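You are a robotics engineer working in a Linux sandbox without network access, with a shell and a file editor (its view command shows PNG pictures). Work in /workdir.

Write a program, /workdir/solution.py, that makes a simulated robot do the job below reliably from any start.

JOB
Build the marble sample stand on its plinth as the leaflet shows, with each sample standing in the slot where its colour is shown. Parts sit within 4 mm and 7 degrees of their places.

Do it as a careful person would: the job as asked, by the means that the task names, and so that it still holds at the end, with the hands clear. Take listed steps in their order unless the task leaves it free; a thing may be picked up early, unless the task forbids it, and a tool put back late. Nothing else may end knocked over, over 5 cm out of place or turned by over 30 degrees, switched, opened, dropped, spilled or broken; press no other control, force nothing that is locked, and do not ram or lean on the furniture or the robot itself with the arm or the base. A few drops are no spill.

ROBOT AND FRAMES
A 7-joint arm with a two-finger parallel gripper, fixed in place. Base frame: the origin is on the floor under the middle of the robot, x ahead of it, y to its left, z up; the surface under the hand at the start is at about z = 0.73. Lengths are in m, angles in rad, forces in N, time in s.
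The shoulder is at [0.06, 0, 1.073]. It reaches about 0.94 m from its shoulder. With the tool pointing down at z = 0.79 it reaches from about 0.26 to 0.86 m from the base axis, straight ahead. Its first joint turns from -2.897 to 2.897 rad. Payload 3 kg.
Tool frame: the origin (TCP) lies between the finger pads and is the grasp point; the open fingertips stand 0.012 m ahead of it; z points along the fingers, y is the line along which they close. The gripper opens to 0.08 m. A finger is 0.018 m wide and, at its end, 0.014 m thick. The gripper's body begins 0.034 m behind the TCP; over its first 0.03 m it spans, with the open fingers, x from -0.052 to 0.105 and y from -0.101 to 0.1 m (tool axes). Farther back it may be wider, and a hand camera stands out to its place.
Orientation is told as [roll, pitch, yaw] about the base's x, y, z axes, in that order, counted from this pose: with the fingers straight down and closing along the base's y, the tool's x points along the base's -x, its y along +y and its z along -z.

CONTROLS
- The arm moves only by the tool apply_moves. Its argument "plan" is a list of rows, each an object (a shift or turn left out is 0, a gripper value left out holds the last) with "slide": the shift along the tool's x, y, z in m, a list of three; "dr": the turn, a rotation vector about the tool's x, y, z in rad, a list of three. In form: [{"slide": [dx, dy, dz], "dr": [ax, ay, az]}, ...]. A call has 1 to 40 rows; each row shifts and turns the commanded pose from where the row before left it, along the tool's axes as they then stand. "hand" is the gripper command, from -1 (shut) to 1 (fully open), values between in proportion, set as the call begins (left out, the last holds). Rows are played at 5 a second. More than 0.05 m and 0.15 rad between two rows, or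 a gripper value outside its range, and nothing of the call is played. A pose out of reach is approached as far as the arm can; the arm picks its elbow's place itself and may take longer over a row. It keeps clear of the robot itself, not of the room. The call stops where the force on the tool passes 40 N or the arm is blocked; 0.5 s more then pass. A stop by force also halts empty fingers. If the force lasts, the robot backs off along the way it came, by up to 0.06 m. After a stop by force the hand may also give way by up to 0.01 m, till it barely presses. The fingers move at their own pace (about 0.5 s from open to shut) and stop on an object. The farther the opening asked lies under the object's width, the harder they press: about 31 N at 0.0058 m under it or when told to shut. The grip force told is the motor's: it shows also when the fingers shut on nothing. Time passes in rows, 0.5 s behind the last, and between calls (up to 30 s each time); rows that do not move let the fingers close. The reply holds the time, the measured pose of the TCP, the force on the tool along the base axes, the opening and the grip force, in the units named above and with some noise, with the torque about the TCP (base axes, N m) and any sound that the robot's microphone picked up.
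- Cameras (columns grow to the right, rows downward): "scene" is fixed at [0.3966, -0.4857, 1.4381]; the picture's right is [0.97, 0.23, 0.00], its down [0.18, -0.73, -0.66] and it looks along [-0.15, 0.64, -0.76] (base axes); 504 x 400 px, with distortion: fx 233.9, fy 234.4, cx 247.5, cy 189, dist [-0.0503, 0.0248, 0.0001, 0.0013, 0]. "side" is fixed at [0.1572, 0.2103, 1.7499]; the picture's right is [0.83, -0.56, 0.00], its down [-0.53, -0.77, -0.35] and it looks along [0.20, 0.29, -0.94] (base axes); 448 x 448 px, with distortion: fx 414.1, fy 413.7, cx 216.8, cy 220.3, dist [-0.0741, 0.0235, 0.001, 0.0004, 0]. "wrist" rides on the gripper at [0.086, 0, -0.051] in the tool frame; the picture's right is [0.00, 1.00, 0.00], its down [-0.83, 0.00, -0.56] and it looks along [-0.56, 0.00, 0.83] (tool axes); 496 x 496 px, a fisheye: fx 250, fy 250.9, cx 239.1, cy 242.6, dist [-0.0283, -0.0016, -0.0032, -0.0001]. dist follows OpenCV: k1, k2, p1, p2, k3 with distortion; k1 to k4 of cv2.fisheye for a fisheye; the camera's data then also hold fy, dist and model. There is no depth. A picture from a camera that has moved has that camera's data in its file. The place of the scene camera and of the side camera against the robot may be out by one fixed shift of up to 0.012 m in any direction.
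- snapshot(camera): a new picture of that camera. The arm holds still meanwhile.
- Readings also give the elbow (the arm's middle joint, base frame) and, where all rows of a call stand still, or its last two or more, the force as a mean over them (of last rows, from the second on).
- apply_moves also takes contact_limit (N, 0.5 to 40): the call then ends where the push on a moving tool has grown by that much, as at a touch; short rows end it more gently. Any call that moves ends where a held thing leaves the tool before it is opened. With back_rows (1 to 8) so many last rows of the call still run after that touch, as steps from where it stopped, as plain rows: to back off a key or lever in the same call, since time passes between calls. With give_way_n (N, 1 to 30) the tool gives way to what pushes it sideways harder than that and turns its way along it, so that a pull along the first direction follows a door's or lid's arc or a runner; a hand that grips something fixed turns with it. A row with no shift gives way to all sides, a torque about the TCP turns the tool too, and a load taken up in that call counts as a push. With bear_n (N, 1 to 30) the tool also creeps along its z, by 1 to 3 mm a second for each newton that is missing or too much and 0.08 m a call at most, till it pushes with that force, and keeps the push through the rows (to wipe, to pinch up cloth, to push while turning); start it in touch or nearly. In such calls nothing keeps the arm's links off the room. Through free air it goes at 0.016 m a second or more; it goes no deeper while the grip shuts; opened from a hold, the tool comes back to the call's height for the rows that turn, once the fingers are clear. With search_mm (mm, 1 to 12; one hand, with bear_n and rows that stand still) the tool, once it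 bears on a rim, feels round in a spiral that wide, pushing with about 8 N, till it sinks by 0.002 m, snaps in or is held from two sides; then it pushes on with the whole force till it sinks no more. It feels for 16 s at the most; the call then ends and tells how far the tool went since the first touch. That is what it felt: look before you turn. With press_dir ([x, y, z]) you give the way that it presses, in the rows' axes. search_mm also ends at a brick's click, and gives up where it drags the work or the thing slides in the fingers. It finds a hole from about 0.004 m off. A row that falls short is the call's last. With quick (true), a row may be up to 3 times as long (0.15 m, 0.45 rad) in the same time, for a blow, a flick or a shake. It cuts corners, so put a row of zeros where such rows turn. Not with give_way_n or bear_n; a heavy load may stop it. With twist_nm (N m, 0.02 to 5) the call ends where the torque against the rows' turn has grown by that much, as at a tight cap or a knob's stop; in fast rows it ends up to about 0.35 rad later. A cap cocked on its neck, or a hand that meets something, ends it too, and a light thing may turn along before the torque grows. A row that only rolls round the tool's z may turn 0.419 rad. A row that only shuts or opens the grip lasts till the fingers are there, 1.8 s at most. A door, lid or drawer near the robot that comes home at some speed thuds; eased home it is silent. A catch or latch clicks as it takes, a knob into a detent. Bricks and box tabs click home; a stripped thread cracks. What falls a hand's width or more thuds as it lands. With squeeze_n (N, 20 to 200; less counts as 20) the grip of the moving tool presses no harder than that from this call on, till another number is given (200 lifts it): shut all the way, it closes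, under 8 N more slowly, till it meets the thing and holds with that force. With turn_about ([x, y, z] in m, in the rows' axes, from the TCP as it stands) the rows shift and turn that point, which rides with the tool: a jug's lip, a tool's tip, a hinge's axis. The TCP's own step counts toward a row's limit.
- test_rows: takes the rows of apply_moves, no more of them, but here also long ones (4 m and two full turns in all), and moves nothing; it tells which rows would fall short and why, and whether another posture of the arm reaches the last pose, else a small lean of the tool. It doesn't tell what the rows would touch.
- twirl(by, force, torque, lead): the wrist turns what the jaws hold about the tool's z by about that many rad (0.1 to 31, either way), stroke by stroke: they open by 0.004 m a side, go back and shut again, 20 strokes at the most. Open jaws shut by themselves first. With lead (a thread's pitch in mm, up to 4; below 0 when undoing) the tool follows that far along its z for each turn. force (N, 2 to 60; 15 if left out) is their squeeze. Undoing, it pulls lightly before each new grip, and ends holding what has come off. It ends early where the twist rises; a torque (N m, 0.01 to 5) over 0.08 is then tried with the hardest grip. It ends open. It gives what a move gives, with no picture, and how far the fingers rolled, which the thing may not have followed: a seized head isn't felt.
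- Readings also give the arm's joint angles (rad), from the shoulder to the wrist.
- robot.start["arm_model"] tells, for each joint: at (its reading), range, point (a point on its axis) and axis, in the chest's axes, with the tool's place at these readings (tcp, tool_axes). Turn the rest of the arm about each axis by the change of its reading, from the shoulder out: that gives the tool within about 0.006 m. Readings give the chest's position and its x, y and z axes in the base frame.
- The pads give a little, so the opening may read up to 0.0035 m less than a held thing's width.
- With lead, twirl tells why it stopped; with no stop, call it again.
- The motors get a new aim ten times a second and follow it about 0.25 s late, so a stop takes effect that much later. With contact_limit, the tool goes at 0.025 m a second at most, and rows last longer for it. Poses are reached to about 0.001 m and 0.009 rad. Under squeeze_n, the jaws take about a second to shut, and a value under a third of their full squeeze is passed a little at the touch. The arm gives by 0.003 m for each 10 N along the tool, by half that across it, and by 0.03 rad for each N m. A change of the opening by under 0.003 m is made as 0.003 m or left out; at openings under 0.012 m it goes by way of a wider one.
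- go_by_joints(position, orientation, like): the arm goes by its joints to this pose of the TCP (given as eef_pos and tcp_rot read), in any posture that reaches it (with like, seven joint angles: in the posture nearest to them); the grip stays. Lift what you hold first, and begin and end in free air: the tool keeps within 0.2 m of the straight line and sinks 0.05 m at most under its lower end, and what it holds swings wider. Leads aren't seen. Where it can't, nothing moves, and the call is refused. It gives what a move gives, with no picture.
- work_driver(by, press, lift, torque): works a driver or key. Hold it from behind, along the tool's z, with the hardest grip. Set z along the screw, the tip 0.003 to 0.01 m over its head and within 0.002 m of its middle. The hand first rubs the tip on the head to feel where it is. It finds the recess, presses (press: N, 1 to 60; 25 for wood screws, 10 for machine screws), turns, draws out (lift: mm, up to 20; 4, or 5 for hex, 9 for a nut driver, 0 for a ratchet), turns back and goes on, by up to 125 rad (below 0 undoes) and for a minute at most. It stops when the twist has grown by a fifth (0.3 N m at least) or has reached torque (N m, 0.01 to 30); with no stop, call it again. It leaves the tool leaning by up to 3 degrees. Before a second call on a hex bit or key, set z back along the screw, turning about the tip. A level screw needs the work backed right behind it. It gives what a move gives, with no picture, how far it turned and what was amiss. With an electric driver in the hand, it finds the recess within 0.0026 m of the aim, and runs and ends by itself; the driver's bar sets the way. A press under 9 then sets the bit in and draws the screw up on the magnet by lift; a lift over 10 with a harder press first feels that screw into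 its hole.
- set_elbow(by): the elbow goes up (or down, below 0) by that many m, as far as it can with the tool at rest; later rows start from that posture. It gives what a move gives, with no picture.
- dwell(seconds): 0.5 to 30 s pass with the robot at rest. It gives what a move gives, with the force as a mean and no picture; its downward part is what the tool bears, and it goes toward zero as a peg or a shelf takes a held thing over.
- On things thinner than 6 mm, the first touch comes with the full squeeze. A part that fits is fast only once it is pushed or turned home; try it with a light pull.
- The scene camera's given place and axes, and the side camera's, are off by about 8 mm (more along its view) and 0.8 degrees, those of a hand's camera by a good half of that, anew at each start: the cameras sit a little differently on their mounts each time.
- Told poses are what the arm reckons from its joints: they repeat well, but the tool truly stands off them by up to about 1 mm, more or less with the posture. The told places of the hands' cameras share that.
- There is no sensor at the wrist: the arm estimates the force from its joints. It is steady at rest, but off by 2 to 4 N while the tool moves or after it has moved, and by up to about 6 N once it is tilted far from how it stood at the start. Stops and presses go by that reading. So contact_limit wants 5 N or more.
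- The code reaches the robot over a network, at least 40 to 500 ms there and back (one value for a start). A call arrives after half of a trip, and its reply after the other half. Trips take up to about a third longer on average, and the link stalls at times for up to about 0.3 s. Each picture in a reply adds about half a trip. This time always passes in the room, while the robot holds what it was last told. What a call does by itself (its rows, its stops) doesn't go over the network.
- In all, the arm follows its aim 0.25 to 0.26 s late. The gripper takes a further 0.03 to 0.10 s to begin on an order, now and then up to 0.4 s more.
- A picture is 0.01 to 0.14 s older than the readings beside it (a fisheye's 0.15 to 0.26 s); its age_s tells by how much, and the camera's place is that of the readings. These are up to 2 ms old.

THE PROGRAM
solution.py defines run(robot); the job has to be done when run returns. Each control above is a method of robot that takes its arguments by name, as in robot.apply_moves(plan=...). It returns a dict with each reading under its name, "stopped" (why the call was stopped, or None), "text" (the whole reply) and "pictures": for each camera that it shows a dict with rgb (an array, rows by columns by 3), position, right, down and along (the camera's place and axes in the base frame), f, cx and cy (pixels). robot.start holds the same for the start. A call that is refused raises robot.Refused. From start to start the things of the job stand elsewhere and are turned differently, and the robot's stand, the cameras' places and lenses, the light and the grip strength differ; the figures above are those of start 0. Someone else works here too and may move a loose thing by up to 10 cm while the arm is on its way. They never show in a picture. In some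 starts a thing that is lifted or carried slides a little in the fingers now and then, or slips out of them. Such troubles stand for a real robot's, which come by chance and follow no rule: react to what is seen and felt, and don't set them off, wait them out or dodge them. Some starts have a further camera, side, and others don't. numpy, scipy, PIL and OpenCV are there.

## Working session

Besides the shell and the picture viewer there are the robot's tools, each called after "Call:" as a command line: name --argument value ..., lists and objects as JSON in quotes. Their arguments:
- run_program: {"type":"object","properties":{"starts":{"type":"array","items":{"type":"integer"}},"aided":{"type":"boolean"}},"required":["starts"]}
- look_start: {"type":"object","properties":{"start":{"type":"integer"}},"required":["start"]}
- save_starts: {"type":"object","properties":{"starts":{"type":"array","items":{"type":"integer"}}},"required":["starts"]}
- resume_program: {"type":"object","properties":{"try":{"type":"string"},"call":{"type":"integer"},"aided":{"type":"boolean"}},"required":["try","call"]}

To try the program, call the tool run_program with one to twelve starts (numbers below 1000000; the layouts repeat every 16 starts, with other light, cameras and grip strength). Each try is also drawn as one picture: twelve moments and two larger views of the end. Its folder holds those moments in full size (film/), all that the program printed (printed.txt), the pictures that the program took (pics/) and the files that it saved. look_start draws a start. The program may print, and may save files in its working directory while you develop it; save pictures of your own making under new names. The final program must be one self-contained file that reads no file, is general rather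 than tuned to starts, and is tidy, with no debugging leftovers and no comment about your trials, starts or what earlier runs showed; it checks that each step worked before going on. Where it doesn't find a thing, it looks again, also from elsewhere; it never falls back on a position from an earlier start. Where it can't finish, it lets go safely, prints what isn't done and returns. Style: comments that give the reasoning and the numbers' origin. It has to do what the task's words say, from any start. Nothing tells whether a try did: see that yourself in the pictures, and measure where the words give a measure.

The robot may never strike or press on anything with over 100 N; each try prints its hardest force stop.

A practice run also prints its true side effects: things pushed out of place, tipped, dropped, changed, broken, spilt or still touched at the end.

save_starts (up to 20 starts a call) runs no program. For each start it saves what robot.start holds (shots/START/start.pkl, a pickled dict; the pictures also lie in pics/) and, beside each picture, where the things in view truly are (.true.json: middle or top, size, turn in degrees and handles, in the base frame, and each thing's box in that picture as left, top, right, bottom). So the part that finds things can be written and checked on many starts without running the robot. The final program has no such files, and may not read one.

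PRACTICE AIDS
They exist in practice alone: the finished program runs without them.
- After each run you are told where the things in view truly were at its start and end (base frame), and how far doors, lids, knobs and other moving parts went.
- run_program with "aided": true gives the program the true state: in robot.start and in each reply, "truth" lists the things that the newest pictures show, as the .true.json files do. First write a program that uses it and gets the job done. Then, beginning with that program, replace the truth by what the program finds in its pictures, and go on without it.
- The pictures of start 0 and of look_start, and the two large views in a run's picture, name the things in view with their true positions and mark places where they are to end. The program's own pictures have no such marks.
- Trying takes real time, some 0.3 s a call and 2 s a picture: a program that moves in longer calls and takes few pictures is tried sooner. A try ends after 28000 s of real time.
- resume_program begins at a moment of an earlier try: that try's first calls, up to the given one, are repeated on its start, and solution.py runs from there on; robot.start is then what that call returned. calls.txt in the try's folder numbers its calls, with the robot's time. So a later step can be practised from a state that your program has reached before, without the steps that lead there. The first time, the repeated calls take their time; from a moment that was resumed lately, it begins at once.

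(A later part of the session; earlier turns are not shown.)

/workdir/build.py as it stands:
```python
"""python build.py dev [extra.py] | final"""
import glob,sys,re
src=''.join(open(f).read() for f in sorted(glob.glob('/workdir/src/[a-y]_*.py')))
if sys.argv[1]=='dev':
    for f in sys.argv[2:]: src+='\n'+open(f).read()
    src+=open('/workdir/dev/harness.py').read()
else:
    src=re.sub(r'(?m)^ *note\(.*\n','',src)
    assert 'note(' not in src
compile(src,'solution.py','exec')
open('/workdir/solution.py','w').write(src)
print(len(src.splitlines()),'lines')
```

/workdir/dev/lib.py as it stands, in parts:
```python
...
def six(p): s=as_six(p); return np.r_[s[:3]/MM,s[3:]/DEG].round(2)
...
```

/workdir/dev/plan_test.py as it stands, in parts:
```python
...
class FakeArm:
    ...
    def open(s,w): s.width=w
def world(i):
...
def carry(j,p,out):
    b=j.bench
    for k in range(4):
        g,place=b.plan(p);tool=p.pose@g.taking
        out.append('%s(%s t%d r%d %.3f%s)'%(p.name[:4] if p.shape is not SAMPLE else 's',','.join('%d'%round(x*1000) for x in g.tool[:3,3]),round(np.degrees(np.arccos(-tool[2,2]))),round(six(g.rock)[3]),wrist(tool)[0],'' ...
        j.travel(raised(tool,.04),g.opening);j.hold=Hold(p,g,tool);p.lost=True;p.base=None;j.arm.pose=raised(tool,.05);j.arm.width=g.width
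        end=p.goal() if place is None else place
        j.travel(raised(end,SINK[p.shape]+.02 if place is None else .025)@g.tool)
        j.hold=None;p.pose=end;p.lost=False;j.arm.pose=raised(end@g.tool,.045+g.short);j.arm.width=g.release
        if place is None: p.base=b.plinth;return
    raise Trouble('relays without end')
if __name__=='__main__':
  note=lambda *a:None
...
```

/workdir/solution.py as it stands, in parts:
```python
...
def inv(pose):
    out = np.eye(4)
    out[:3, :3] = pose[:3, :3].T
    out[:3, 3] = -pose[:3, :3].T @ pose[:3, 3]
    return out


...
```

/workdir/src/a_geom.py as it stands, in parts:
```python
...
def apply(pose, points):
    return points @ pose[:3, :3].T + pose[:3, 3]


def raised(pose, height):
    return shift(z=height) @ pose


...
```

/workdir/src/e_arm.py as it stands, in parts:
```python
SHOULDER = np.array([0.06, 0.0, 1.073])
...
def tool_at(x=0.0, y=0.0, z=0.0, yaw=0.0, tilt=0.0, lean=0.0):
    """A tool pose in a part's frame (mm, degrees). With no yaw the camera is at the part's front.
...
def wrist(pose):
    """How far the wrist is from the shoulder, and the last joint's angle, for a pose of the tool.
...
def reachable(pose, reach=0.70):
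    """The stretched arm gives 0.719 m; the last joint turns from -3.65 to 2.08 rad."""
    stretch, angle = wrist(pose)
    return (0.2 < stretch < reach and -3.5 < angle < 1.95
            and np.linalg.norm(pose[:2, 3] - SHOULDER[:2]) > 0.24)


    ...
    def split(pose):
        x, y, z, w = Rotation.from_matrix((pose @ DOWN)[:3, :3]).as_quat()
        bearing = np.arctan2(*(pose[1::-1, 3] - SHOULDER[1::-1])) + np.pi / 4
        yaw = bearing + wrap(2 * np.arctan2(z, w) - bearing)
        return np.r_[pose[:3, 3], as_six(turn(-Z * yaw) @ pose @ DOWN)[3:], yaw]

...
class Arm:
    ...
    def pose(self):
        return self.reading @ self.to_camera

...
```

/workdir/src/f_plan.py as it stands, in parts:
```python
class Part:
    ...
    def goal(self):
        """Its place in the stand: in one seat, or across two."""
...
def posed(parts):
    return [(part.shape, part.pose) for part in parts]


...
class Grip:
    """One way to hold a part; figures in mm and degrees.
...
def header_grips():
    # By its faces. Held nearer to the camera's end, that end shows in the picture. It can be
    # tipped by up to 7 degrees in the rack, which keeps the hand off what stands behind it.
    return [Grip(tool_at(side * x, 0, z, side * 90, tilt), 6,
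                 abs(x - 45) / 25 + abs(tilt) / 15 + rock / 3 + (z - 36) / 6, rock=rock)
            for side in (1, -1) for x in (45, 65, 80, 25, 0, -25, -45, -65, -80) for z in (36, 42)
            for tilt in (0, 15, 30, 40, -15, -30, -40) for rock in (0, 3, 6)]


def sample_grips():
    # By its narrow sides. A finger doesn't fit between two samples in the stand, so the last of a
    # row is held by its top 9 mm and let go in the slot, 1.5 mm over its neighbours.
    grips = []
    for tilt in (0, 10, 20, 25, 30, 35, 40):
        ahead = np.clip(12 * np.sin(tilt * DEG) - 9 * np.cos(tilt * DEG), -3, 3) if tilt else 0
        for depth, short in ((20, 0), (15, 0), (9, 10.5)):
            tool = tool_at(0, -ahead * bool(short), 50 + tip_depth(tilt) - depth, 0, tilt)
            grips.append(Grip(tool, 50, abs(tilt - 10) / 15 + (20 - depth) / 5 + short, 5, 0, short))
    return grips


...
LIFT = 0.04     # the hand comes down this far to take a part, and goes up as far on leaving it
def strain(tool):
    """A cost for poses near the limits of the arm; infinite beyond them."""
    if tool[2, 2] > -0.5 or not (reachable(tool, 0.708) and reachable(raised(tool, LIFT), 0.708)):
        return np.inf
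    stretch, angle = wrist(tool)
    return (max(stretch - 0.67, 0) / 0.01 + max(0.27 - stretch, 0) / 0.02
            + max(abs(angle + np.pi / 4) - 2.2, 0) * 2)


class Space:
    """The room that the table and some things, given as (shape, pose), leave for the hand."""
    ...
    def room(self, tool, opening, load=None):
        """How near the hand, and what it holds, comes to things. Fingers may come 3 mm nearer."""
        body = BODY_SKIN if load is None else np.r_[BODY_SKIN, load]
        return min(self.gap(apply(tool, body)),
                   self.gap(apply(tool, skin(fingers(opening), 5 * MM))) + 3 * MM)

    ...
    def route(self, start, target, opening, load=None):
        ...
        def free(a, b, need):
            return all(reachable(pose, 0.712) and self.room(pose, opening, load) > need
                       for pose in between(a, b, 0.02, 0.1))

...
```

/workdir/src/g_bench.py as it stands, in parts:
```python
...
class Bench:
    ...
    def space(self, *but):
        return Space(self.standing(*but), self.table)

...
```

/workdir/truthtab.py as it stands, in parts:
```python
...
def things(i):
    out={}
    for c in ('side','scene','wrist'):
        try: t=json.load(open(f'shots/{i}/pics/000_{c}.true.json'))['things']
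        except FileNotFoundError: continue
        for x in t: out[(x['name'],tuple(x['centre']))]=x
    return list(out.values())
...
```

```bash
cd /workdir && sed -i 's/np.arccos(-tool\[2,2\])/np.arccos(min(1,-tool[2,2]))/' dev/plan_test.py && python - <<'E'
p='/workdir/src/f_plan.py';s=open(p).read()
s=s.replace('''            grips.append(Grip(tool, 50, abs(tilt - 10) / 15 + (20 - depth) / 5 + short, 5, 0, short))
''','''            cost = short + tilt / 10 if short else abs(tilt - 10) / 15 + (20 - depth) / 5
            grips.append(Grip(tool, 50, cost, 5, short=short))
''')
open(p,'w').write(s)
E
(python dev/plan_test.py 0 1 2 3 4 5 6 7 > /tmp/p1.txt 2>&1 & python dev/plan_test.py 8 9 10 11 12 13 14 15 > /tmp/p2.txt 2>&1; wait); cat /tmp/p1.txt /tmp/p2.txt | sed 's/ r0//g'
```

```text
0 6 left(0,2,70 t30 0.612) righ(0,2,70 t30 0.618) fron(0,0,-8 t0 0.388) back(0,0,-8 t0 0.551) head(45,0,36 t15 r3 0.672) s(0,0,43 t10 0.635) s(0,3,56 t25 0.706) s(0,0,53 t0 0.638) s(0,0,43 t10 0.671) s(0,0,43 t10 0.601) s(0,0,53 t0 0.558) s(0,0,45 t30 0.542) s(0,0,45 t30 0.669) s(0,3,54 t10 0.667)
1 6 left(0,2,70 t30 0.585) righ(0,2,70 t30 0.603) fron(0,0,-8 t0 0.388) back(0,0,-8 t0 0.579) head(45,0,36 t0 0.498) s(0,0,43 t10 0.389) s(0,0,43 t10 0.478) s(0,0,53 t0 0.427) s(0,0,43 t10 0.434) s(0,0,43 t10 0.345) s(0,0,53 t0 0.327) s(0,0,45 t30 0.319) s(0,0,45 t30 0.404) s(0,3,54 t10 0.397)
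2 7 left(0,2,70 t30 0.657) righ(0,2,70 t30 0.644) fron(0,0,-8 t0 0.300) back(0,0,-8 t0 0.601) head(45,0,36 t0 0.637) s(0,0,43 t10 0.523) s(0,0,43 t10 0.612) s(0,0,40 t15 0.588 RELAY) s(0,0,53 t0 0.342) s(0,0,43 t10 0.571) s(0,0,43 t10 0.477) s(0,0,53 t0 0.465) s(0,0,45 t30 0.448) s(0,0,45 t30 0.530) s(0,3,54 t10 0.525)
3 7 left(0,2,70 t30 0.652) righ(0,2,70 t30 0.663) fron(0,0,-8 t0 0.411) back(0,0,-8 t0 0.609) head(45,0,36 t16 r6 0.686) s(0,0,43 t10 0.605) s(0,0,44 t20 0.669) s(0,0,40 t0 0.653 RELAY) s(0,0,53 t0 0.406) s(0,0,43 t10 0.654) s(0,0,43 t10 0.558) s(0,0,53 t0 0.549) s(0,0,45 t30 0.529) s(0,0,45 t30 0.607) s(0,3,54 t10 0.603)
4 6 left(0,2,70 t30 0.564) righ(0,2,70 t30 0.580) fron(0,0,-8 t0 0.410) back(0,0,-8 t0 0.498) head(45,0,36 t0 0.635) s(0,0,43 t10 0.549) s(0,0,43 t10 0.645) s(0,0,53 t0 0.563) s(0,0,43 t10 0.589) s(0,0,43 t10 0.512) s(0,0,53 t0 0.476) s(0,0,45 t30 0.461) s(0,0,45 t30 0.578) s(0,3,54 t10 0.575)
5 6 left(0,2,70 t30 0.566) righ(0,2,70 t30 0.604) fron(0,0,-8 t0 0.522) back(0,0,-8 t0 0.254) head(45,0,36 t0 0.550) s(0,0,43 t10 0.457) s(0,0,43 t10 0.552) s(0,0,53 t0 0.478) s(0,0,43 t10 0.499) s(0,0,43 t10 0.419) s(0,0,53 t0 0.387) s(0,0,45 t30 0.375) s(0,0,45 t30 0.483) s(0,3,54 t10 0.479)
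6 6 left(0,2,70 t30 0.567) righ(0,2,70 t30 0.579) fron(0,0,-8 t0 0.422) back(0,0,-6 t12 0.661) head(45,0,36 t15 r3 0.675) s(0,0,43 t10 0.590) s(0,0,44 t20 0.656) s(0,0,53 t0 0.631) s(0,0,43 t10 0.637) s(0,0,43 t10 0.544) s(0,0,53 t0 0.531) s(0,0,45 t30 0.512) s(0,0,45 t30 0.596) s(0,3,54 t10 0.592)
7 6 left(0,2,70 t30 0.646) righ(0,2,70 t30 0.657) fron(0,0,-8 t0 0.413) back(0,0,-8 t0 0.610) head(45,0,36 t0 0.643) s(0,0,43 t10 0.531) s(0,0,43 t10 0.620) s(0,0,53 t0 0.572) s(0,0,43 t10 0.578) s(0,0,43 t10 0.486) s(0,0,53 t0 0.472) s(0,0,45 t30 0.455) s(0,0,45 t30 0.539) s(0,3,54 t10 0.534)
8 6 left(0,2,70 t35 0.670) righ(0,2,70 t40 0.685) fron(0,0,-8 t0 0.511) back(0,0,-8 t0 0.645) head(25,0,36 t0 0.666) s(0,0,43 t10 0.539) s(0,0,43 t10 0.624) s(0,0,53 t0 0.590) s(0,0,43 t10 0.588) s(0,0,43 t10 0.490) s(0,0,53 t0 0.486) s(0,0,45 t30 0.468) s(0,0,45 t30 0.537) s(0,3,54 t10 0.532)
9 6 left(0,2,70 t30 0.606) righ(0,2,70 t30 0.623) fron(0,0,-8 t0 0.364) back(0,0,-8 t0 0.552) head(45,0,36 t0 0.627) s(0,0,43 t10 0.510) s(0,0,43 t10 0.597) s(0,0,53 t0 0.557) s(0,0,43 t10 0.558) s(0,0,43 t10 0.463) s(0,0,53 t0 0.454) s(0,0,45 t30 0.438) s(0,0,45 t30 0.513) s(0,3,54 t10 0.507)
10 6 left(0,2,70 t35 0.673) righ(0,2,70 t40 0.687) fron(0,0,-8 t0 0.484) back(0,0,-8 t0 0.610) head(45,0,36 t0 0.585) s(0,0,43 t10 0.458) s(0,0,43 t10 0.540) s(0,0,53 t0 0.517) s(0,0,43 t10 0.509) s(0,0,43 t10 0.409) s(0,0,53 t0 0.411) s(0,0,45 t30 0.397) s(0,0,45 t30 0.454) s(0,3,54 t10 0.446)
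11 6 left(0,2,70 t30 0.505) righ(0,2,70 t30 0.543) fron(0,0,-8 t0 0.304) back(0,0,-8 t0 0.453) head(45,0,36 t0 0.617) s(0,0,43 t10 0.507) s(0,0,43 t10 0.597) s(0,0,53 t0 0.546) s(0,0,43 t10 0.553) s(0,0,43 t10 0.462) s(0,0,53 t0 0.446) s(0,0,45 t30 0.430) s(0,0,45 t30 0.518) s(0,3,54 t10 0.513)
12 6 left(0,2,70 t30 0.613) righ(0,2,70 t30 0.598) fron(0,0,-8 t0 0.353) back(0,0,-8 t0 0.535) head(45,0,36 t6 r6 0.690) s(0,0,43 t10 0.601) s(0,0,44 t20 0.668) s(0,3,55 t20 0.588) s(0,0,43 t10 0.648) s(0,0,43 t10 0.555) s(0,0,53 t0 0.541) s(0,0,45 t30 0.521) s(0,0,45 t30 0.608) s(0,3,54 t10 0.605)
13 7 left(0,2,70 t30 0.572) righ(0,2,70 t30 0.604) fron(0,0,-8 t0 0.373) back(0,0,-8 t0 0.509) head(25,0,36 t0 0.582) s(0,0,43 t10 0.489) s(0,0,43 t10 0.586) s(0,0,53 t0 0.498) s(0,0,43 t10 0.527) s(0,0,43 t10 0.455) s(0,0,53 t0 0.414) s(0,0,45 t30 0.402) s(0,0,45 t30 0.523) s(0,3,54 t10 0.520)
14 6 left(0,2,70 t30 0.668) righ(0,2,70 t40 0.671) fron(0,0,-8 t0 0.438) back(0,0,-8 t0 0.664) head(45,0,36 t0 0.610) s(0,0,43 t10 0.524) s(0,0,43 t10 0.620) s(0,0,53 t0 0.537) s(0,0,43 t10 0.564) s(0,0,43 t10 0.488) s(0,0,53 t0 0.451) s(0,0,45 t30 0.436) s(0,0,45 t30 0.554) s(0,3,54 t10 0.551)
15 6 left(0,2,70 t30 0.545) righ(0,2,70 t30 0.545) fron(0,0,-8 t0 0.535) back(0,0,-8 t0 0.420) !!headerthere is no room to grip it s(0,0,43 t10 0.641) s(0,0,44 t20 0.704) s(0,0,40 t0 0.689 RELAY) s(0,0,53 t0 0.425) s(0,0,44 t20 0.665) s(0,0,43 t10 0.593) s(0,0,53 t0 0.585) s(0,0,45 t30 0.565) s(0,0,45 t30 0.641) s(0,3,54 t10 0.637)
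```

```bash
cd /workdir && cat > /tmp/x.py <<'E'
exec(open('/workdir/dev/plan_test.py').read().split("if __name__")[0])
note=lambda *a:None
for lay in (15,):
    j=world(lay);b=j.bench;out=[]
    for p in b.parts[:4]: carry(j,p,out)
    h=b.parts[4];print(six(h.pose),six(inv(h.pose)@b.things[3].pose),six(inv(h.pose)@b.plinth.pose), apply(inv(h.pose),SHOULDER))
    res=[]
    for side in (1,-1):
      for x in (-90,-80,-65,-45,-25,0,25,45,65,80,90):
        for z in (36,42,46):
          for tilt in (0,10,20,30,40,50,-10,-20,-30,-40,-50):
            for rock in (0,3,6,7):
                g=Grip(tool_at(side*x,0,z,side*90,tilt),6,0,rock=rock);t=h.pose@g.taking
                s=max(wrist(t)[0],wrist(raised(t,.04))[0])
                if s<.716:
                    rooms={th.name[:12]:min(Space(posed([th]),.73).room(raised(t,u),g.opening) for u in (0,.015,.04)) for th in b.things if th is not h}
                    k=min(rooms,key=rooms.get);lv=h.goal()@g.tool
                    res.append((round(s,3),side,x,z,tilt,rock,k,round(rooms[k]*1000),round(wrist(t)[1],2),round(wrist(lv)[0],3),round(b.space(h).room(lv,g.release)*1000)))
    for r in sorted([r for r in res if r[7]>-4])[:30]: print(str(r).replace('np.float64',''))
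    print(str(sorted(res)[:5]).replace('np.float64',''))
E
python /tmp/x.py
```

```text
[270. 831. 736.   0.   0. -37.] [ 52.8   86.12  -3.   -29.96   1.83  -6.84] [ 282.88 -121.16   16.      0.      0.     -8.  ] [ 0.332 -0.79   0.337]
((0.702), -1, -90, 46, -20, 7, 'left cheek', -2, (1.7), (0.636), 11)
((0.702), 1, 90, 46, 20, 7, 'left cheek', -2, (-1.44), (0.636), 11)
((0.703), -1, -90, 42, -20, 7, 'left cheek', -2, (1.7), (0.636), 8)
((0.703), 1, 90, 42, 20, 7, 'left cheek', -2, (-1.44), (0.636), 8)
((0.705), -1, -90, 36, -20, 7, 'left cheek', -3, (1.69), (0.635), 6)
((0.705), -1, -80, 46, -20, 7, 'left cheek', 2, (1.71), (0.636), 19)
((0.705), -1, -65, 46, -30, 7, 'left cheek', -2, (1.62), (0.635), 30)
((0.705), 1, 65, 46, 30, 7, 'left cheek', -2, (-1.52), (0.635), 30)
((0.705), 1, 80, 46, 20, 7, 'left cheek', 2, (-1.43), (0.636), 19)
((0.705), 1, 90, 36, 20, 7, 'left cheek', -3, (-1.45), (0.635), 6)
((0.706), -1, -90, 46, -20, 6, 'left cheek', -2, (1.7), (0.636), 11)
((0.706), -1, -80, 42, -20, 7, 'left cheek', 2, (1.71), (0.636), 17)
((0.706), -1, -65, 42, -30, 7, 'left cheek', -3, (1.62), (0.635), 30)
((0.706), 1, 65, 42, 30, 7, 'left cheek', -3, (-1.52), (0.635), 30)
((0.706), 1, 80, 42, 20, 7, 'left cheek', 2, (-1.43), (0.636), 17)
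((0.706), 1, 90, 46, 20, 6, 'left cheek', -2, (-1.44), (0.636), 11)
((0.707), -1, -90, 42, -20, 6, 'left cheek', -2, (1.7), (0.636), 8)
((0.707), -1, -80, 36, -20, 7, 'left cheek', 0, (1.71), (0.635), 15)
((0.707), 1, 80, 36, 20, 7, 'left cheek', 0, (-1.43), (0.635), 15)
((0.707), 1, 90, 42, 20, 6, 'left cheek', -2, (-1.44), (0.636), 8)
((0.708), -1, -90, 36, -20, 6, 'left cheek', -3, (1.7), (0.635), 6)
((0.708), -1, -90, 46, -10, 7, 'left sample ', 15, (1.8), (0.637), 12)
((0.708), -1, -80, 46, -20, 6, 'left cheek', 3, (1.72), (0.636), 19)
((0.708), -1, -65, 46, -30, 6, 'left cheek', -3, (1.63), (0.635), 30)
((0.708), -1, -65, 46, -20, 7, 'left sample ', 9, (1.73), (0.636), 30)
((0.708), 1, 65, 46, 20, 7, 'left cheek', 4, (-1.41), (0.636), 30)
((0.708), 1, 65, 46, 30, 6, 'left cheek', -3, (-1.51), (0.635), 30)
((0.708), 1, 80, 46, 20, 6, 'left cheek', 3, (-1.43), (0.636), 19)
((0.708), 1, 90, 36, 20, 6, 'left cheek', -3, (-1.44), (0.635), 6)
((0.708), 1, 90, 46, 10, 7, 'left cheek', 2, (-1.34), (0.637), 12)
[((0.7), -1, -90, 46, -30, 7, 'left cheek', -4, (1.59), (0.637), 12), ((0.7), 1, 90, 46, 30, 7, 'left cheek', -4, (-1.55), (0.637), 12), ((0.701), -1, -90, 42, -30, 7, 'left cheek', -4, (1.59), (0.637), 10), ((0.701), -1, -90, 46, -40, 7, 'back rail', -8, (1.49), (0.639), 14), ((0.701), 1, 90, 42, 30, 7, 'left cheek', -4, (-1.55), (0.637), 10)]
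```

```bash
cd /workdir && python - <<'E'
p='/workdir/src/f_plan.py';s=open(p).read()
s=s.replace('''for x in (45, 65, 80, 25, 0, -25, -45, -65, -80) for z in (36, 42)
            for tilt in (0, 15, 30, 40, -15, -30, -40) for rock in (0, 3, 6)]''','''for x in (45, 65, 80, 25, 0, -25, -45, -65, -80) for z in (36, 42)
            for tilt in (0, 10, 15, 20, 30, -15, -30) for rock in (0, 3, 6)]''')
s=s.replace('''    if tool[2, 2] > -0.5 or not (reachable(tool, 0.708) and reachable(raised(tool, LIFT), 0.708)):''','''    if tool[2, 2] > -0.5 or not (reachable(tool, 0.713) and reachable(raised(tool, LIFT), 0.713)):''')
s=s.replace('reachable(pose, 0.712)','reachable(pose, 0.715)')
s=s.replace('max(stretch - 0.67, 0) / 0.01 +','(max(stretch - 0.66, 0) / 0.02) ** 2 +')
open(p,'w').write(s)
E
python dev/plan_test.py 15 0 | sed 's/ r0//g'; python build.py dev
```

```text
15 7 left(0,2,70 t30 0.545) righ(0,2,70 t30 0.545) fron(0,0,-8 t0 0.535) back(0,0,-8 t0 0.420) head(80,0,42 t16 r6 0.712) s(0,0,43 t10 0.641) s(0,0,44 t20 0.704) s(0,0,40 t0 0.689 RELAY) s(0,0,53 t0 0.425) s(0,0,44 t20 0.665) s(0,0,43 t10 0.593) s(0,0,53 t0 0.585) s(0,0,45 t30 0.565) s(0,0,45 t30 0.641) s(0,3,54 t10 0.637)
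0 6 left(0,2,70 t30 0.612) righ(0,2,70 t30 0.618) fron(0,0,-8 t0 0.388) back(0,0,-8 t0 0.551) head(45,0,36 t15 r3 0.672) s(0,0,43 t10 0.635) s(0,3,56 t25 0.706) s(0,0,53 t0 0.638) s(0,0,43 t10 0.671) s(0,0,43 t10 0.601) s(0,0,53 t0 0.558) s(0,0,45 t30 0.542) s(0,0,45 t30 0.669) s(0,3,54 t10 0.667)
1532 lines
```

Call:
run_program --starts '[20]' --aided true

```text
start 20: the program ran to its end; ended at 1005 s after 703 calls; force stops 0; side effects: ss black is still touched; picture: runs/012_start20/film.png
truly, at the start (base frame, m): stepped cheek middle [0.761, -0.191, 0.823], turned -94.0 degrees; stepped cheek middle [0.756, -0.257, 0.823], turned -94.0 degrees; slotted rail middle [0.513, -0.161, 0.742], turned 2.0 degrees; slotted rail middle [0.512, -0.35, 0.742], turned 1.0 degrees; header sign middle [0.744, 0.29, 0.759], turned -104.0 degrees; black marble sample middle [0.633, 0.317, 0.761], turned -104.0 degrees; yellow marble sample middle [0.666, 0.224, 0.761], turned -104.0 degrees; green marble sample middle [0.706, 0.384, 0.761], turned -104.0 degrees; red marble sample middle [0.686, 0.304, 0.761], turned -104.0 degrees; white marble sample middle [0.56, 0.251, 0.761], turned -104.0 degrees; blue marble sample middle [0.579, 0.331, 0.761], turned -104.0 degrees; brown marble sample middle [0.613, 0.238, 0.761], turned -104.0 degrees; pink marble sample middle [0.599, 0.41, 0.761], turned -104.0 degrees; grey marble sample middle [0.653, 0.397, 0.761], turned -104.0 degrees; white marble tile middle [0.532, 0.517, 0.737], turned -94.0 degrees; sample holder middle [0.662, 0.31, 0.739], turned -104.0 degrees
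truly, at the end (base frame, m): stepped cheek middle [0.667, 0.104, 0.823], turned -90.0 degrees; stepped cheek middle [0.667, -0.104, 0.823], turned -90.0 degrees; slotted rail middle [0.636, 0.0, 0.782], turned -90.0 degrees; slotted rail middle [0.681, 0.0, 0.824], turned 90.0 degrees; header sign middle [0.715, 0.0, 0.903], turned -90.0 degrees; black marble sample middle [0.491, 0.009, 0.794], turned -91.0 degrees; yellow marble sample middle [0.666, 0.224, 0.761], turned -104.0 degrees; green marble sample middle [0.706, 0.384, 0.761], turned -104.0 degrees; red marble sample middle [0.686, 0.304, 0.761], turned -104.0 degrees; white marble sample middle [0.56, 0.251, 0.761], turned -104.0 degrees; blue marble sample middle [0.579, 0.331, 0.761], turned -104.0 degrees; brown marble sample middle [0.613, 0.238, 0.761], turned -104.0 degrees; pink marble sample middle [0.599, 0.41, 0.761], turned -104.0 degrees; grey marble sample middle [0.653, 0.397, 0.761], turned -104.0 degrees; stand plinth middle [0.648, 0.0, 0.741], turned -90.0 degrees; sample holder middle [0.662, 0.31, 0.739], turned -104.0 degrees
The front rail: it is not where it was.
The header: it has not stayed in its seat.
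The header: there is no room to grip it.
The header: there is no room to grip it.
The header: there is no room to grip it.
The header: it has not stayed in its seat.
The header: there is no room to grip it.
The left sample of the front row: it does not go in.
The left sample of the front row: it does not go in.
The left sample of the front row: it does not go in.
The left sample of the front row: it does not go in.
The left sample of the front row: it does not go in.

    _run(_spy)
    ~~~~^^^^^^
  File "solution.py", line 1495, in run
    job.build(part)
    ~~~~~~~~~^^^^^^
  File "solution.py", line 1482, in build
    self.let_go()
    ~~~~~~~~~~~^^
  File "solution.py", line 1452, in let_go
    self.travel(raised(places[0], 0.04) @ inv(self.hold.pose))
    ~~~~~~~~~~~^^^^^^^^^^^^^^^^^^^^^^^^^^^^^^^^^^^^^^^^^^^^^^^
  File "solution.py", line 1277, in travel
    self.arm.go(*way, rest=3)
    ~~~~~~~~~~~^^^^^^^^^^^^^^
  File "solution.py", line 739, in go
    raise Trouble("the arm fell short of its aim")
<run_path>.Trouble: the arm fell short of its aim
```

```bash
cd /workdir && cat > dev/n.sh <<'E'
#!/bin/bash
# dev/n.sh RUN FROM TO [grep]
awk -v a=$2 -v b=$3 '{n=$1; gsub(/[\[\]]/,"",n); if (n+0>=a && n+0<=b) print}' /workdir/runs/$(printf %03d ${1%_*})_start${1#*_}/notes.txt | grep -E "${4:-.}" | sed 's/, / /g; s/sample of the //; s/-0\.0\b/0/g; s/\.0\b//g' | cut -c1-${W:-170}
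E
chmod +x dev/n.sh; dev/n.sh 12_20 0 105 'kit|plinth \[0\.[0-9]+\]|grip|down|TROUBLE|colour|spot|centre'; dev/n.sh 12_20 105 175
```

```text
[16] kit rack 0.92 0.66 0.65 [661.45 310.76 749.33 0 0 -104]
[16] kit rack 0.67 0.49 0.47 [714.97 297.56 748.76 0 0 -104]
[16] kit rack 0.68 0.44 0.42 [608.1 324.22 748.96 0 0 -103.99]
[16] kit rack 0.66 0.3 0.29 [627.2 599.38 750.61 0 0 -92.42]
[16] kit rack 0.66 0.29 0.26 [625.82 492.79 751.52 0 0 -88.43]
[16] kit cheeks' holder 0.61 0.71 0.63 [757.72 -223.65 755.13 0 0 -93.88]
[16] kit cheeks' holder 0.49 0.44 0.36 [742.48 -223.14 754.06 0 0 -94.05]
[16] kit cheeks' holder 0.4 0.43 0.35 [780.88 -225.03 758.54 0 0 -95.06]
[16] kit cheeks' holder 0.34 0.36 0.3 [762.37 -157.78 754.99 0 0 -94.02]
[16] kit cheeks' holder 0.44 0.26 0.23 [694.21 -212.03 755.45 0 0 -99.27]
[16] kit leaflet 0.84 0.83 0.8 [831.33 327.14 735.09 0 0 -88.21]
[16] kit leaflet 0.57 0.83 0.8 [831.34 327.13 735.08 0 0 -88.2]
[16] kit leaflet 0.57 0.5 0.37 [1041.32 -51.52 734.87 0 0 -90.08]
[16] kit leaflet 0.56 0.4 0.3 [836.72 182.98 734.05 0 0 -88.41]
[16] kit leaflet 0.56 0.36 0.22 [1043.32 -382.44 733.75 0 0 -90.05]
[16] kit rail 0.58 0.94 0.94 [511.09 -349.77 755.16 0 0 1.3]
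[16] kit rail 0.45 0.93 0.94 [511.09 -349.77 755.16 0 0 1.3]
[16] kit rail 0.59 0.86 0.86 [512.25 -160.71 755.24 0 0 1.81]
[16] kit rail 0.47 0.86 0.86 [512.24 -160.71 755.24 0 0 1.81]
[16] kit rail 0.48 0.63 0.51 [574.1 -158.71 755.29 0 0 1.85]
[16] colours [4 8 6 7 2 1 5 0 3] 0.17
[16] grip left cheek 0 [0 2 70 23.51 -23.51 87.75] 0 0 [0.56 -0.29] False
[20] colour 0.81
[22] at grip [0.24 -0.29 0.08 -0.03 0.15 -0.08]
[26] centre [-0.22 1.03 -0.24 0.02 -0.2 0.14] 0.77
[34] down True [15.62 15.27 15.58 15.23] [0 0] [0.9 -2.4 -2.3]
[41] down True [15.51 15.51 15.52 15.52] [0 1] [1 -2.3 -2.4]
[56] down True [15.39 14.74 15.36 14.71] [0 2] [0.2 -1.8 -3.3]
[63] down True [14.24 14.34 14.25 14.34] [0 3] [0.8 -0.7 -0.7]
[72] down True [18.21 7.81 18.18 7.78] [0 4] [1 -1.8 -2.4]
[85] down False [0.18 0.3 0.25 0.38] [0 5] [-2.5 -1.2 2.6]
[88] colour 0.77 [0.19 0.05 0.17 0.04]
[88] grip right cheek 0 [0 2 70 23.51 -23.51 87.75] 0 0 [0.58 -0.4] False
[92] colour 0.85
[94] at grip [0.33 -0.01 -0.49 -0.08 0.22 0.27]
[106] hold [-0.09 -0.04 0.18 -0.01 -0.08 0.14] 0.81 0.8 40 far [-0.45 1.02 0.54] 0.59
[106] follow plinth [-0.2 0.01 0.22 0.17 0 -0.01] 0.86 0.85 86
[106] down True [-0.11 -0.33 -0.09 -0.31] [0 0] [0.9 -2.5 -0.1]
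[109] follow plinth [0.4 -0.19 -0.04 -0.07 -0.09 -0.05] 0.65 0.55 157
[109] refit right cheek [0.29 0.87 -0.21 0.6 0.02 0.03] 0.84 0.71 79
[109] colour 0.85 [-0.79 0.37 -0.8 0.37]
[109] grip front rail 0 [0 0 -8 0 0 180] 0 0 [0.5 -0.68] False
[113] refit front rail [0 0 0 0 0 0] 0 0 0
[113] colour 0
[113] TROUBLE front rail it is not where it was None 39.8
[118] spot front rail None 0.89 0.64 [512.8 -159.9 755.73 0 0 1.94]
[118] spot front rail None 0.61 0.55 [450.83 -162.09 755.92 0 0 1.94]
[118] spot front rail None 0.4 0.5 [406.85 -153.32 851.41 -70.1 68.75 70.1]
[118] spot front rail None 0.42 0.63 [513.24 -172.92 743.49 89.98 2.19 2.19]
[118] spot front rail None 0.37 0.46 [509.03 -179.46 747.08 89.99 1.63 1.63]
[118] spot front rail None 0.59 0.64 [512.7 -159.88 731.72 -179.97 -3.12 0]
[118] spot front rail None 0.52 0.57 [490.05 -160.55 731.43 -179.97 -3.16 0]
[118] grip front rail 0 [0 0 -8 0 0 0] 0 0 [0.41 -0.37] False
[121] refit front rail [0.11 -0.53 -0.01 0.01 -0.06 -0.13] 0.9 0.9 141
[121] colour 0.67
[123] at grip [-0.1 0.33 0.19 0.08 -0.15 0.03]
[124] closed 27.8 [-0.1 -1.3 -1.1]
[127] hold [0.21 -0.1 -0.06 0.01 -0.01 0] 0.84 0.8 90 far [0.3 -0.1 -0.02] 0.79
[129] hold [-0.01 -0.16 -0.08 -0.08 0.04 0.09] 0.84 0.83 90 far [0.01 -0.1 0.03] 0.83
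[129] follow plinth [1.25 1.28 -0.51 -0.08 0.26 -0.04] 0.76 0.71 134
[129] refit left cheek [-0.06 0.13 -0.04 0 -0.01 0.31] 0.7 0.68 29
[129] refit right cheek [0 -0.02 0 0.01 0 0] 0.12 0.06 3
[131] hold [-0.1 -0.14 -0.05 -0.11 0.04 0.08] 0.88 0.87 90 far [-0.13 -0.04 0.04] 0.87
[131] follow plinth [-0.11 -0.45 0.16 0.33 -0.11 -0.02] 0.82 0.56 141
[131] off [0.92 0.95 0.17] [0.92 1.35]
[133] hold [-0.08 -0.15 -0.04 -0.1 0.03 0.09] 0.88 0.88 90 far [-0.1 -0.04 0.03] 0.88
[133] follow plinth [0.23 -0.02 0.11 0.03 0.14 -0.06] 0.82 0.63 147
[133] off [-0.36 0.53 0.02] [0.37 0.57]
[135] hold [-0.09 -0.14 -0.06 -0.11 0.03 0.09] 0.88 0.88 90 far [-0.11 -0.06 0.03] 0.88
[135] follow plinth [-0.25 0.1 -0.23 0.04 -0.07 0.04] 0.82 0.63 143
[135] off [0.17 -0.17 0.19] [0.18 0.2]
[137] hold [0.03 -0.15 -0.08 0.04 -0.11 0.12] 0.88 0.88 90 far [0.09 -0.14 -0.15] 0.88
[137] follow plinth [0.09 -0.16 0.07 -0.08 -0.08 -0.06] 0.81 0.7 127
[137] down True [0.04 0.57] [0 0] [0.1 0.5 1]
[140] follow plinth [-0.12 0.2 -0.18 -0.13 0.06 -0.05] 0.69 0.61 253
[140] refit front rail [0.08 0.2 0.19 0.28 -0.21 0.03] 0.91 0.9 142
[140] colour 0.58 [-0.2 0.58]
[140] grip back rail 0 [0 0 -8 0 0 180] 0 0 [0.5 -0.68] False
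[144] refit back rail [-0.88 -0.77 0.82 -0.02 0.07 -0.05] 0.91 0.91 137
[144] colour 0.71
[146] at grip [0.14 -0.38 -0.03 0.28 0.22 0.31]
[147] closed 27.8 [1.6 -1.3 -0.9]
[150] hold [-0.27 -0.07 -0.09 0.15 -0.06 -0.08] 0.86 0.85 90 far [-0.32 -0.08 -0.06] 0.85
[152] hold [-0.23 0.06 -0.08 0.07 -0.03 -0.11] 0.83 0.81 90 far [-0.29 -0.07 -0.03] 0.81
[152] follow plinth [-0.94 -0.9 0.26 0.23 -0.4 0.21] 0.87 0.74 237
[152] refit left cheek [0 0 0 0 0 0] 0 0 0
[152] refit right cheek [-0.02 -0.39 0.04 0.05 -0.09 0.01] 0.65 0.65 27
[154] hold [-0.15 0.07 -0.11 0.1 -0.02 -0.11] 0.81 0.8 90 far [-0.17 -0.12 -0.03] 0.8
[154] follow plinth [-0.11 -0.07 -0.18 0.01 0.03 0] 0.87 0.74 245
[154] off [0.12 0.37 0.51] [0.13 0.37]
[156] hold [-0.11 0.07 -0.09 0.1 -0.04 -0.11] 0.83 0.8 90 far [-0.13 -0.1 -0.04] 0.81
[156] follow plinth [0.24 0.16 0.05 0.01 -0.02 0.02] 0.87 0.75 246
[156] off [-0.19 0.03 0.19] [0.19 0.07]
[158] hold [-0.09 0.06 -0.07 -0.02 0.02 -0.08] 0.87 0.79 90 far [-0.12 -0.07 0.02] 0.79
[158] follow plinth [-0.26 -0.26 0.2 -0.08 -0.07 -0.01] 0.85 0.75 218
[158] down True [0.46 -0.71] [0 0] [0.6 -0.6 -0.1]
[161] follow plinth [0.17 0.2 -0.29 0.05 -0.09 -0.05] 0.76 0.6 406
[161] refit back rail [0.1 0.22 -0.34 0.28 0.37 0.07] 0.91 0.91 142
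[161] colour 0.69 [0.34 -1.01]
[161] grip header 0 [45 0 36 0 0 180] 0 0 [0.64 -0.98] False
[165] follow rack [-0.37 -0.35 0.97 0.27 -0.09 -0.06] 0.71 0.7 376
[165] refit header [-0.06 0.13 -0.03 -0.04 0.04 -0.15] 0.74 0.75 62
[165] colour 0.92
[167] at grip [0.18 0.33 -0.08 0.23 -0.03 -0.06]
[168] closed 5.8 [1.2 -0.3 0.7]
[171] hold [-0.03 -0.06 -0.12 0.01 -0.14 0.15] 0.84 0.84 41 far [0.5 -1.33 -0.2] 0.56
[173] hold [0 -0.07 -0.03 -0.01 -0.12 0.17] 0.67 0.67 41 far [-0.3 -0.49 -0.33] 0.64
[173] follow plinth [0.18 0.38 -0.26 0.06 0.14 -0.05] 0.89 0.78 386
[173] refit left cheek [0.04 0.04 0 -0.04 0.01 0.02] 0.39 0.2 5
[173] refit right cheek [0.12 0.4 0 -0.26 0.05 -0.01] 0.7 0.66 16
[175] hold [0 -0.06 0.07 0.08 -0.16 0.13] 0.71 0.69 41 far [3.19 -1.13 0.27] 0.54
[175] follow plinth [0.05 0.16 0.15 0.01 0.12 0] 0.87 0.77 418
[175] off [-0.14 0.51 0.67] [0.14 0.87]
```

```bash
cd /workdir && dev/n.sh 12_20 16 88 'off|down|hold|refit|holder' | awk '!/hold \[/ || NR%3==0'; dev/n.sh 12_20 176 330 'down|TROUBLE|grip|spot|colour'
```

```text
[16] kit cheeks' holder 0.61 0.71 0.63 [757.72 -223.65 755.13 0 0 -93.88]
[16] kit cheeks' holder 0.49 0.44 0.36 [742.48 -223.14 754.06 0 0 -94.05]
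[16] kit cheeks' holder 0.4 0.43 0.35 [780.88 -225.03 758.54 0 0 -95.06]
[16] kit cheeks' holder 0.34 0.36 0.3 [762.37 -157.78 754.99 0 0 -94.02]
[16] kit cheeks' holder 0.44 0.26 0.23 [694.21 -212.03 755.45 0 0 -99.27]
[20] follow cheeks' holder [-0.72 0 1.11 -0.11 -0.11 -0.3] 0.69 0.61 235
[20] refit left cheek [-0.11 0.04 -0.09 0.01 0.08 -0.03] 0.79 0.72 72
[28] hold [0 -0.02 0.04 0.05 -0.27 0.2] 0.89 0.73 48 far [-0.48 -0.45 -0.22] 0.85
[30] off [0.36 0.61 0.24] [0.52 0.63]
[32] hold [0.36 0.01 0.18 -0.1 -0.01 -0.05] 0.85 0.74 48 far [-0.09 0 -0.12] 0.83
[32] off [0.03 -0.23 0.16] [0.32 0.28]
[34] down True [15.62 15.27 15.58 15.23] [0 0] [0.9 -2.4 -2.3]
[37] off [-0.17 -0.5 0.23] [0.46 0.54]
[39] hold [0.57 -0.01 0.12 -0.05 0.18 -0.02] 0.78 0.64 48 far [1.9 0.26 0.19] 0.68
[39] off [-0.13 0.08 0.14] [0.21 0.1]
[41] down True [15.51 15.51 15.52 15.52] [0 1] [1 -2.3 -2.4]
[44] off [-0.39 -0.26 -0.24] [0.64 0.29]
[46] hold [0.72 0.03 -0.3 -0.12 0.17 -0.13] 0.79 0.69 48 far [2.44 0.85 0.39] 0.55
[46] off [-0.1 -0.49 -0.33] [0.28 0.52]
[48] off [0.06 -0.68 0.21] [0.16 0.7]
[50] off [0.49 -0.07 -0.33] [0.57 0.09]
[52] hold [0.58 0.04 -0.36 -0.08 0.11 -0.09] 0.78 0.68 48 far [0.75 -0.31 0.16] 0.64
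[52] off [-0.77 0.1 0.12] [0.81 0.11]
[54] off [0.02 -0.46 0.4] [0.14 0.48]
[56] down True [15.39 14.74 15.36 14.71] [0 2] [0.2 -1.8 -3.3]
[59] hold [0.85 0.04 -0.43 -0.2 0.36 -0.18] 0.78 0.62 48 far [3.4 0.02 0.11] 0.66
[59] off [0.01 -0.6 0.05] [0.05 0.62]
[61] off [0 0.16 0.5] [0.05 0.18]
[63] down True [14.24 14.34 14.25 14.34] [0 3] [0.8 -0.7 -0.7]
[66] hold [0.49 0.02 -0.31 -0.07 0.12 -0.09] 0.75 0.54 48 far [1.7 -1.86 -0.28] 0.66
[66] off [-0.1 -0.48 1.42] [0.16 0.5]
[68] off [-0.17 0.46 -0.2] [0.3 0.49]
[70] off [0.04 0.02 -0.06] [0.1 0.04]
[72] hold [0.27 0.04 -0.06 -0.14 -0.07 -0.19] 0.54 0.43 46 far [-0.02 2.19 5.45] 0.69
[72] down True [18.21 7.81 18.18 7.78] [0 4] [1 -1.8 -2.4]
[75] off [0.2 -0.71 0.13] [0.27 0.73]
[77] off [-0.4 0.1 1.04] [0.44 0.12]
[79] hold [-0.18 0.06 -0.11 -0.06 0.11 -0.05] 0.81 0.72 45 far [0.44 0.1 -0.03] 0.65
[79] off [-0.11 -0.49 -0.09] [0.2 0.51]
[81] off [0.44 0.26 0.36] [0.53 0.29]
[83] off [0.35 -0.28 -0.22] [0.5 0.31]
[85] hold [-0.17 -0.02 0.03 0.1 -0.13 0.11] 0.84 0.69 37 far [-0.62 -0.3 -0.29] 0.74
[85] down False [0.18 0.3 0.25 0.38] [0 5] [-2.5 -1.2 2.6]
[88] refit left cheek [-0.43 0.48 0.11 -0.07 0.05 -0.08] 0.85 0.78 74
[187] down False [-1.95 -2.13] [0 0] [2.3 -0.9 -2.5]
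[190] colour 0.89 [-5.4 -5.32]
[190] TROUBLE header it has not stayed in its seat None 11.6
[195] spot header plinth 0.67 0.6 [711.75 1.38 884.73 -4.86 4.81 -89.93]
[195] spot header plinth 0.49 0.57 [713.73 1.65 886.09 -1.26 1.09 -90.09]
[195] spot header plinth 0.54 0.45 [714.16 1.21 902.79 -0.65 1.07 -89.68]
[195] spot header plinth 0.54 0.45 [714.03 1.33 902.96 -0.5 0.93 -89.68]
[195] spot header None 0.51 0.75 [904.11 -154.02 730.31 0 0 89.45]
[195] spot header None 0.41 0.77 [908.9 -119.82 735.56 69.28 69.29 69.29]
[195] spot header None 0.42 0.77 [908.82 -119.81 735.61 69.3 69.26 69.26]
[195] spot header None 0.39 0.8 [909 -161.38 735.59 69.23 69.37 69.37]
[195] spot header None 0.57 0.76 [954.16 -95.32 736.08 -69.23 -69.36 69.36]
[195] spot header None 0.41 0.77 [955.11 -187.56 735.2 -69.13 -69.52 69.52]
[195] spot header None 0.41 0.8 [954.68 -161.24 735.83 -69.02 -69.69 69.69]
[195] TROUBLE header there is no room to grip it None 80
[201] spot header plinth 0.61 0.56 [713.05 1.74 887.22 0.87 -0.91 -90.05]
[201] spot header plinth 0.57 0.56 [712.98 1.72 887.05 0.65 -0.63 -90]
[201] spot header None 0.65 0.57 [904.65 25.21 731.49 0 0 90.33]
[201] spot header None 0.64 0.56 [905.5 70.93 731.07 0 0 90.55]
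[201] spot header None 0.61 0.59 [907.19 -84.28 731.43 0 0 91.69]
[201] spot header None 0.6 0.7 [913.07 -80.31 734.34 69.34 69.19 69.19]
[201] spot header None 0.6 0.67 [913.67 -52.78 734.01 69.23 69.37 69.37]
[201] spot header None 0.6 0.67 [912.53 83.2 734.4 69.23 69.36 69.36]
[201] spot header None 0.61 0.54 [946.66 100.86 734.38 -69.75 -68.55 68.55]
[201] spot header None 0.56 0.67 [960.02 -103.34 733.85 -69.57 -68.83 68.83]
[201] spot header None 0.56 0.69 [959.85 -88.53 733.98 -69.43 -69.04 69.04]
[201] TROUBLE header there is no room to grip it None 80
[205] spot header plinth 0.34 0.7 [712.8 1.71 891.51 2.11 -1.29 -89.7]
[205] spot header plinth 0.41 0.73 [713.75 1.05 885.41 0.82 -0.41 -89.79]
[205] spot header plinth 0.24 0.72 [712.51 1.11 893.46 0.4 -0.8 -89.87]
[205] spot header plinth 0.25 0.73 [712.3 1.36 895.25 0.52 -1.13 -89.93]
[205] spot header plinth 0.31 0.63 [711.69 1.34 899.1 -1.25 4.29 -89.57]
[205] spot header plinth 0.33 0.67 [713.3 1.41 907.13 0.2 -2.86 -90.4]
[205] spot header None 0.45 0.89 [764.27 70.98 731.59 0 0 90.05]
[207] spot header plinth 0.73 0.59 [711.86 1.08 883.88 -4.95 4.85 -90.01]
[207] spot header plinth 0.56 0.58 [713.37 1.42 888.23 1.67 -1.81 -90.16]
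[207] spot header plinth 0.39 0.56 [713.12 1.74 889.87 2.14 0.49 -90.03]
[207] spot header plinth 0.4 0.4 [712.44 1.45 903.01 -3.17 3.44 -90.22]
[207] spot header plinth 0.42 0.4 [712.44 1.49 903.03 -3.03 3.18 -90.25]
[207] spot header None 0.69 0.56 [869.99 47.41 731.94 0 0 90.25]
[207] spot header None 0.68 0.58 [905.33 78.33 731.85 0 0 89.33]
[207] spot header None 0.64 0.63 [905.08 -71.39 731.97 0 0 90.09]
[207] spot header None 0.61 0.71 [914.53 -80.96 734.44 69.42 69.06 69.06]
[207] spot header None 0.61 0.71 [914.83 -75.04 734.2 69.42 69.06 69.06]
[207] spot header None 0.6 0.67 [914.06 16.2 734.7 69.25 69.33 69.33]
[207] spot header None 0.57 0.7 [960.56 -90.87 734.39 -69.44 -69.04 69.04]
[207] spot header None 0.56 0.68 [961.04 22.09 734.23 -69.43 -69.05 69.05]
[207] spot header None 0.55 0.7 [961.1 -75.59 734.1 -69.48 -68.97 68.97]
[207] TROUBLE header there is no room to grip it None 80
[211] spot header plinth 0.35 0.7 [713.14 1.43 889.2 1.33 -1.11 -89.84]
[211] spot header plinth 0.65 0.74 [714.09 1.68 882.34 0.38 0.37 -89.76]
[211] spot header plinth 0.25 0.71 [712.23 1.41 897.48 2.61 0.71 -89.85]
[211] spot header plinth 0.28 0.66 [713.11 1.45 909.27 1.62 -1.08 -90.31]
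[211] spot header None 0.47 0.89 [762.07 57.53 730.24 0 0 90.11]
[211] spot header None 0.35 0.9 [762.05 -11.76 730.61 0 0 90.05]
[211] grip header 0.67 [45 0 36 15.69 0 179.32] 0 0 [0.57 -1.68] False
[214] colour 0.9
[216] at grip [0.2 -0.45 -0.09 0.15 -0.02 0.08]
[228] down False [-2.85 -2.23] [0 0] [1.5 -1.4 0.6]
[231] colour 0.91 [-4.04 -3.29]
[231] TROUBLE header it has not stayed in its seat None 11.8
[236] spot header plinth 0.66 0.61 [711.34 1.44 884.81 -5.07 4.95 -90.14]
[236] spot header plinth 0.43 0.57 [714.12 1.3 886.74 -0.13 -0.21 -90.36]
[236] spot header plinth 0.43 0.44 [714.6 2.34 902.08 0.9 -2.9 -91.12]
[236] spot header plinth 0.6 0.47 [713.8 2.05 903.04 -1.14 0.63 -90.84]
[236] spot header plinth 0.43 0.45 [713.64 1.48 904.66 -2.26 0.39 -90.56]
[236] spot header None 0.6 0.7 [900.69 101.96 732.36 0 0 90.05]
[236] spot header None 0.46 0.7 [909.34 -160.63 730.48 0 0 89.65]
[236] spot header None 0.45 0.7 [902.36 141.49 731.87 0 0 89.23]
[236] spot header None 0.43 0.73 [908.19 142.95 735.26 69.33 69.21 69.21]
[236] spot header None 0.39 0.73 [908.26 -187.47 734.91 69.29 69.28 69.28]
[236] spot header None 0.39 0.75 [907.22 -125.29 735.66 69.23 69.37 69.37]
[236] spot header None 0.45 0.74 [954.26 142.91 735.35 -69.55 -68.86 68.86]
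[236] spot header None 0.42 0.74 [953.32 -129.77 735.54 -69.08 -69.59 69.59]
[236] spot header None 0.38 0.76 [953.9 -173.97 735.21 -69.1 -69.56 69.56]
[236] TROUBLE header there is no room to grip it None 80
[240] spot header plinth 0.37 0.41 [712.91 1.65 898.39 -0.23 -0.26 -90.53]
[240] spot header plinth 0.51 0.38 [712.78 1.52 900 -0.62 -1.58 -90.61]
[240] spot header plinth 0.54 0.41 [712.85 1.64 898.23 -0.25 -0.88 -90.58]
[242] spot header plinth 0.67 0.78 [714.29 3.39 879.62 -2.01 0.22 -90.48]
[242] spot header plinth 0.33 0.76 [712.83 1.42 885.69 0.05 3.88 -89.51]
[242] spot header plinth 0.49 0.72 [711.8 1.33 890.05 -3.06 3.03 -90.09]
[242] spot header plinth 0.4 0.64 [713.06 1.33 899.77 0.7 -3.08 -90.77]
[242] spot header plinth 0.3 0.68 [713.3 1.49 903.32 1.38 -3.8 -90.57]
[242] spot header plinth 0.4 0.59 [713.29 1.39 902.91 -1.05 -0.49 -90.53]
[242] spot header plinth 0.42 0.57 [712.86 2.1 904.7 -3.85 -0.11 -90.82]
[242] spot header None 0.6 0.75 [791.31 40.23 731.82 0 0 89.85]
[242] spot header None 0.45 0.74 [791.66 66.38 731.2 0 0 89.87]
[242] spot header None 0.41 0.73 [791.38 101.99 731.92 0 0 89.9]
[242] spot header None 0.44 0.8 [759.22 11.37 739.32 69.37 69.14 69.14]
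[242] spot header None 0.41 0.81 [760.68 66.93 736.67 69.35 69.18 69.18]
[242] spot header None 0.4 0.83 [761.49 90.12 735.2 69.35 69.17 69.17]
[242] spot header None 0.43 0.77 [806.08 121.97 738.14 -69.38 -69.12 69.12]
[242] spot header None 0.4 0.81 [805.35 6.93 739 -69.38 -69.13 69.13]
[242] spot header None 0.38 0.82 [806.56 89.17 736.96 -69.38 -69.13 69.13]
[242] grip header 0.8 [65 0 36 0 0 180] 0 0 [0.58 -1.65] False
[245] colour 0.88
[247] at grip [0.07 0.17 -0.32 -0.11 -0.01 0.15]
[265] down True [3.14 4.32] [0 0] [-1.3 -1.2 -0.7]
[280] down True [3.92 4.4] [1 0] [3 -0.4 -0.5]
[293] down False [-2.24 -3.78] [2 0] [4.5 -1.8 -0.5]
[296] colour 0.88 [-1.98 -0.39]
[296] grip left front row 0 [0 0 43.38 7.85 -7.85 89.75] 0 0 [0.55 0.82] False
[300] colour 0.51
[302] at grip [-0.84 0.17 -0.61 -0.52 0.19 -0.35]
[312] down True [3.44 3.55 3.38 3.48] [0 0] [1.2 -0.3 -0.4]
[321] down True [3.56 3.6 3.55 3.59] [0 1] [2.8 -3 -0.7]
[328] down True [15.55 15.76 15.68 15.89] [0 2] [-0.7 0 -0.8]
```

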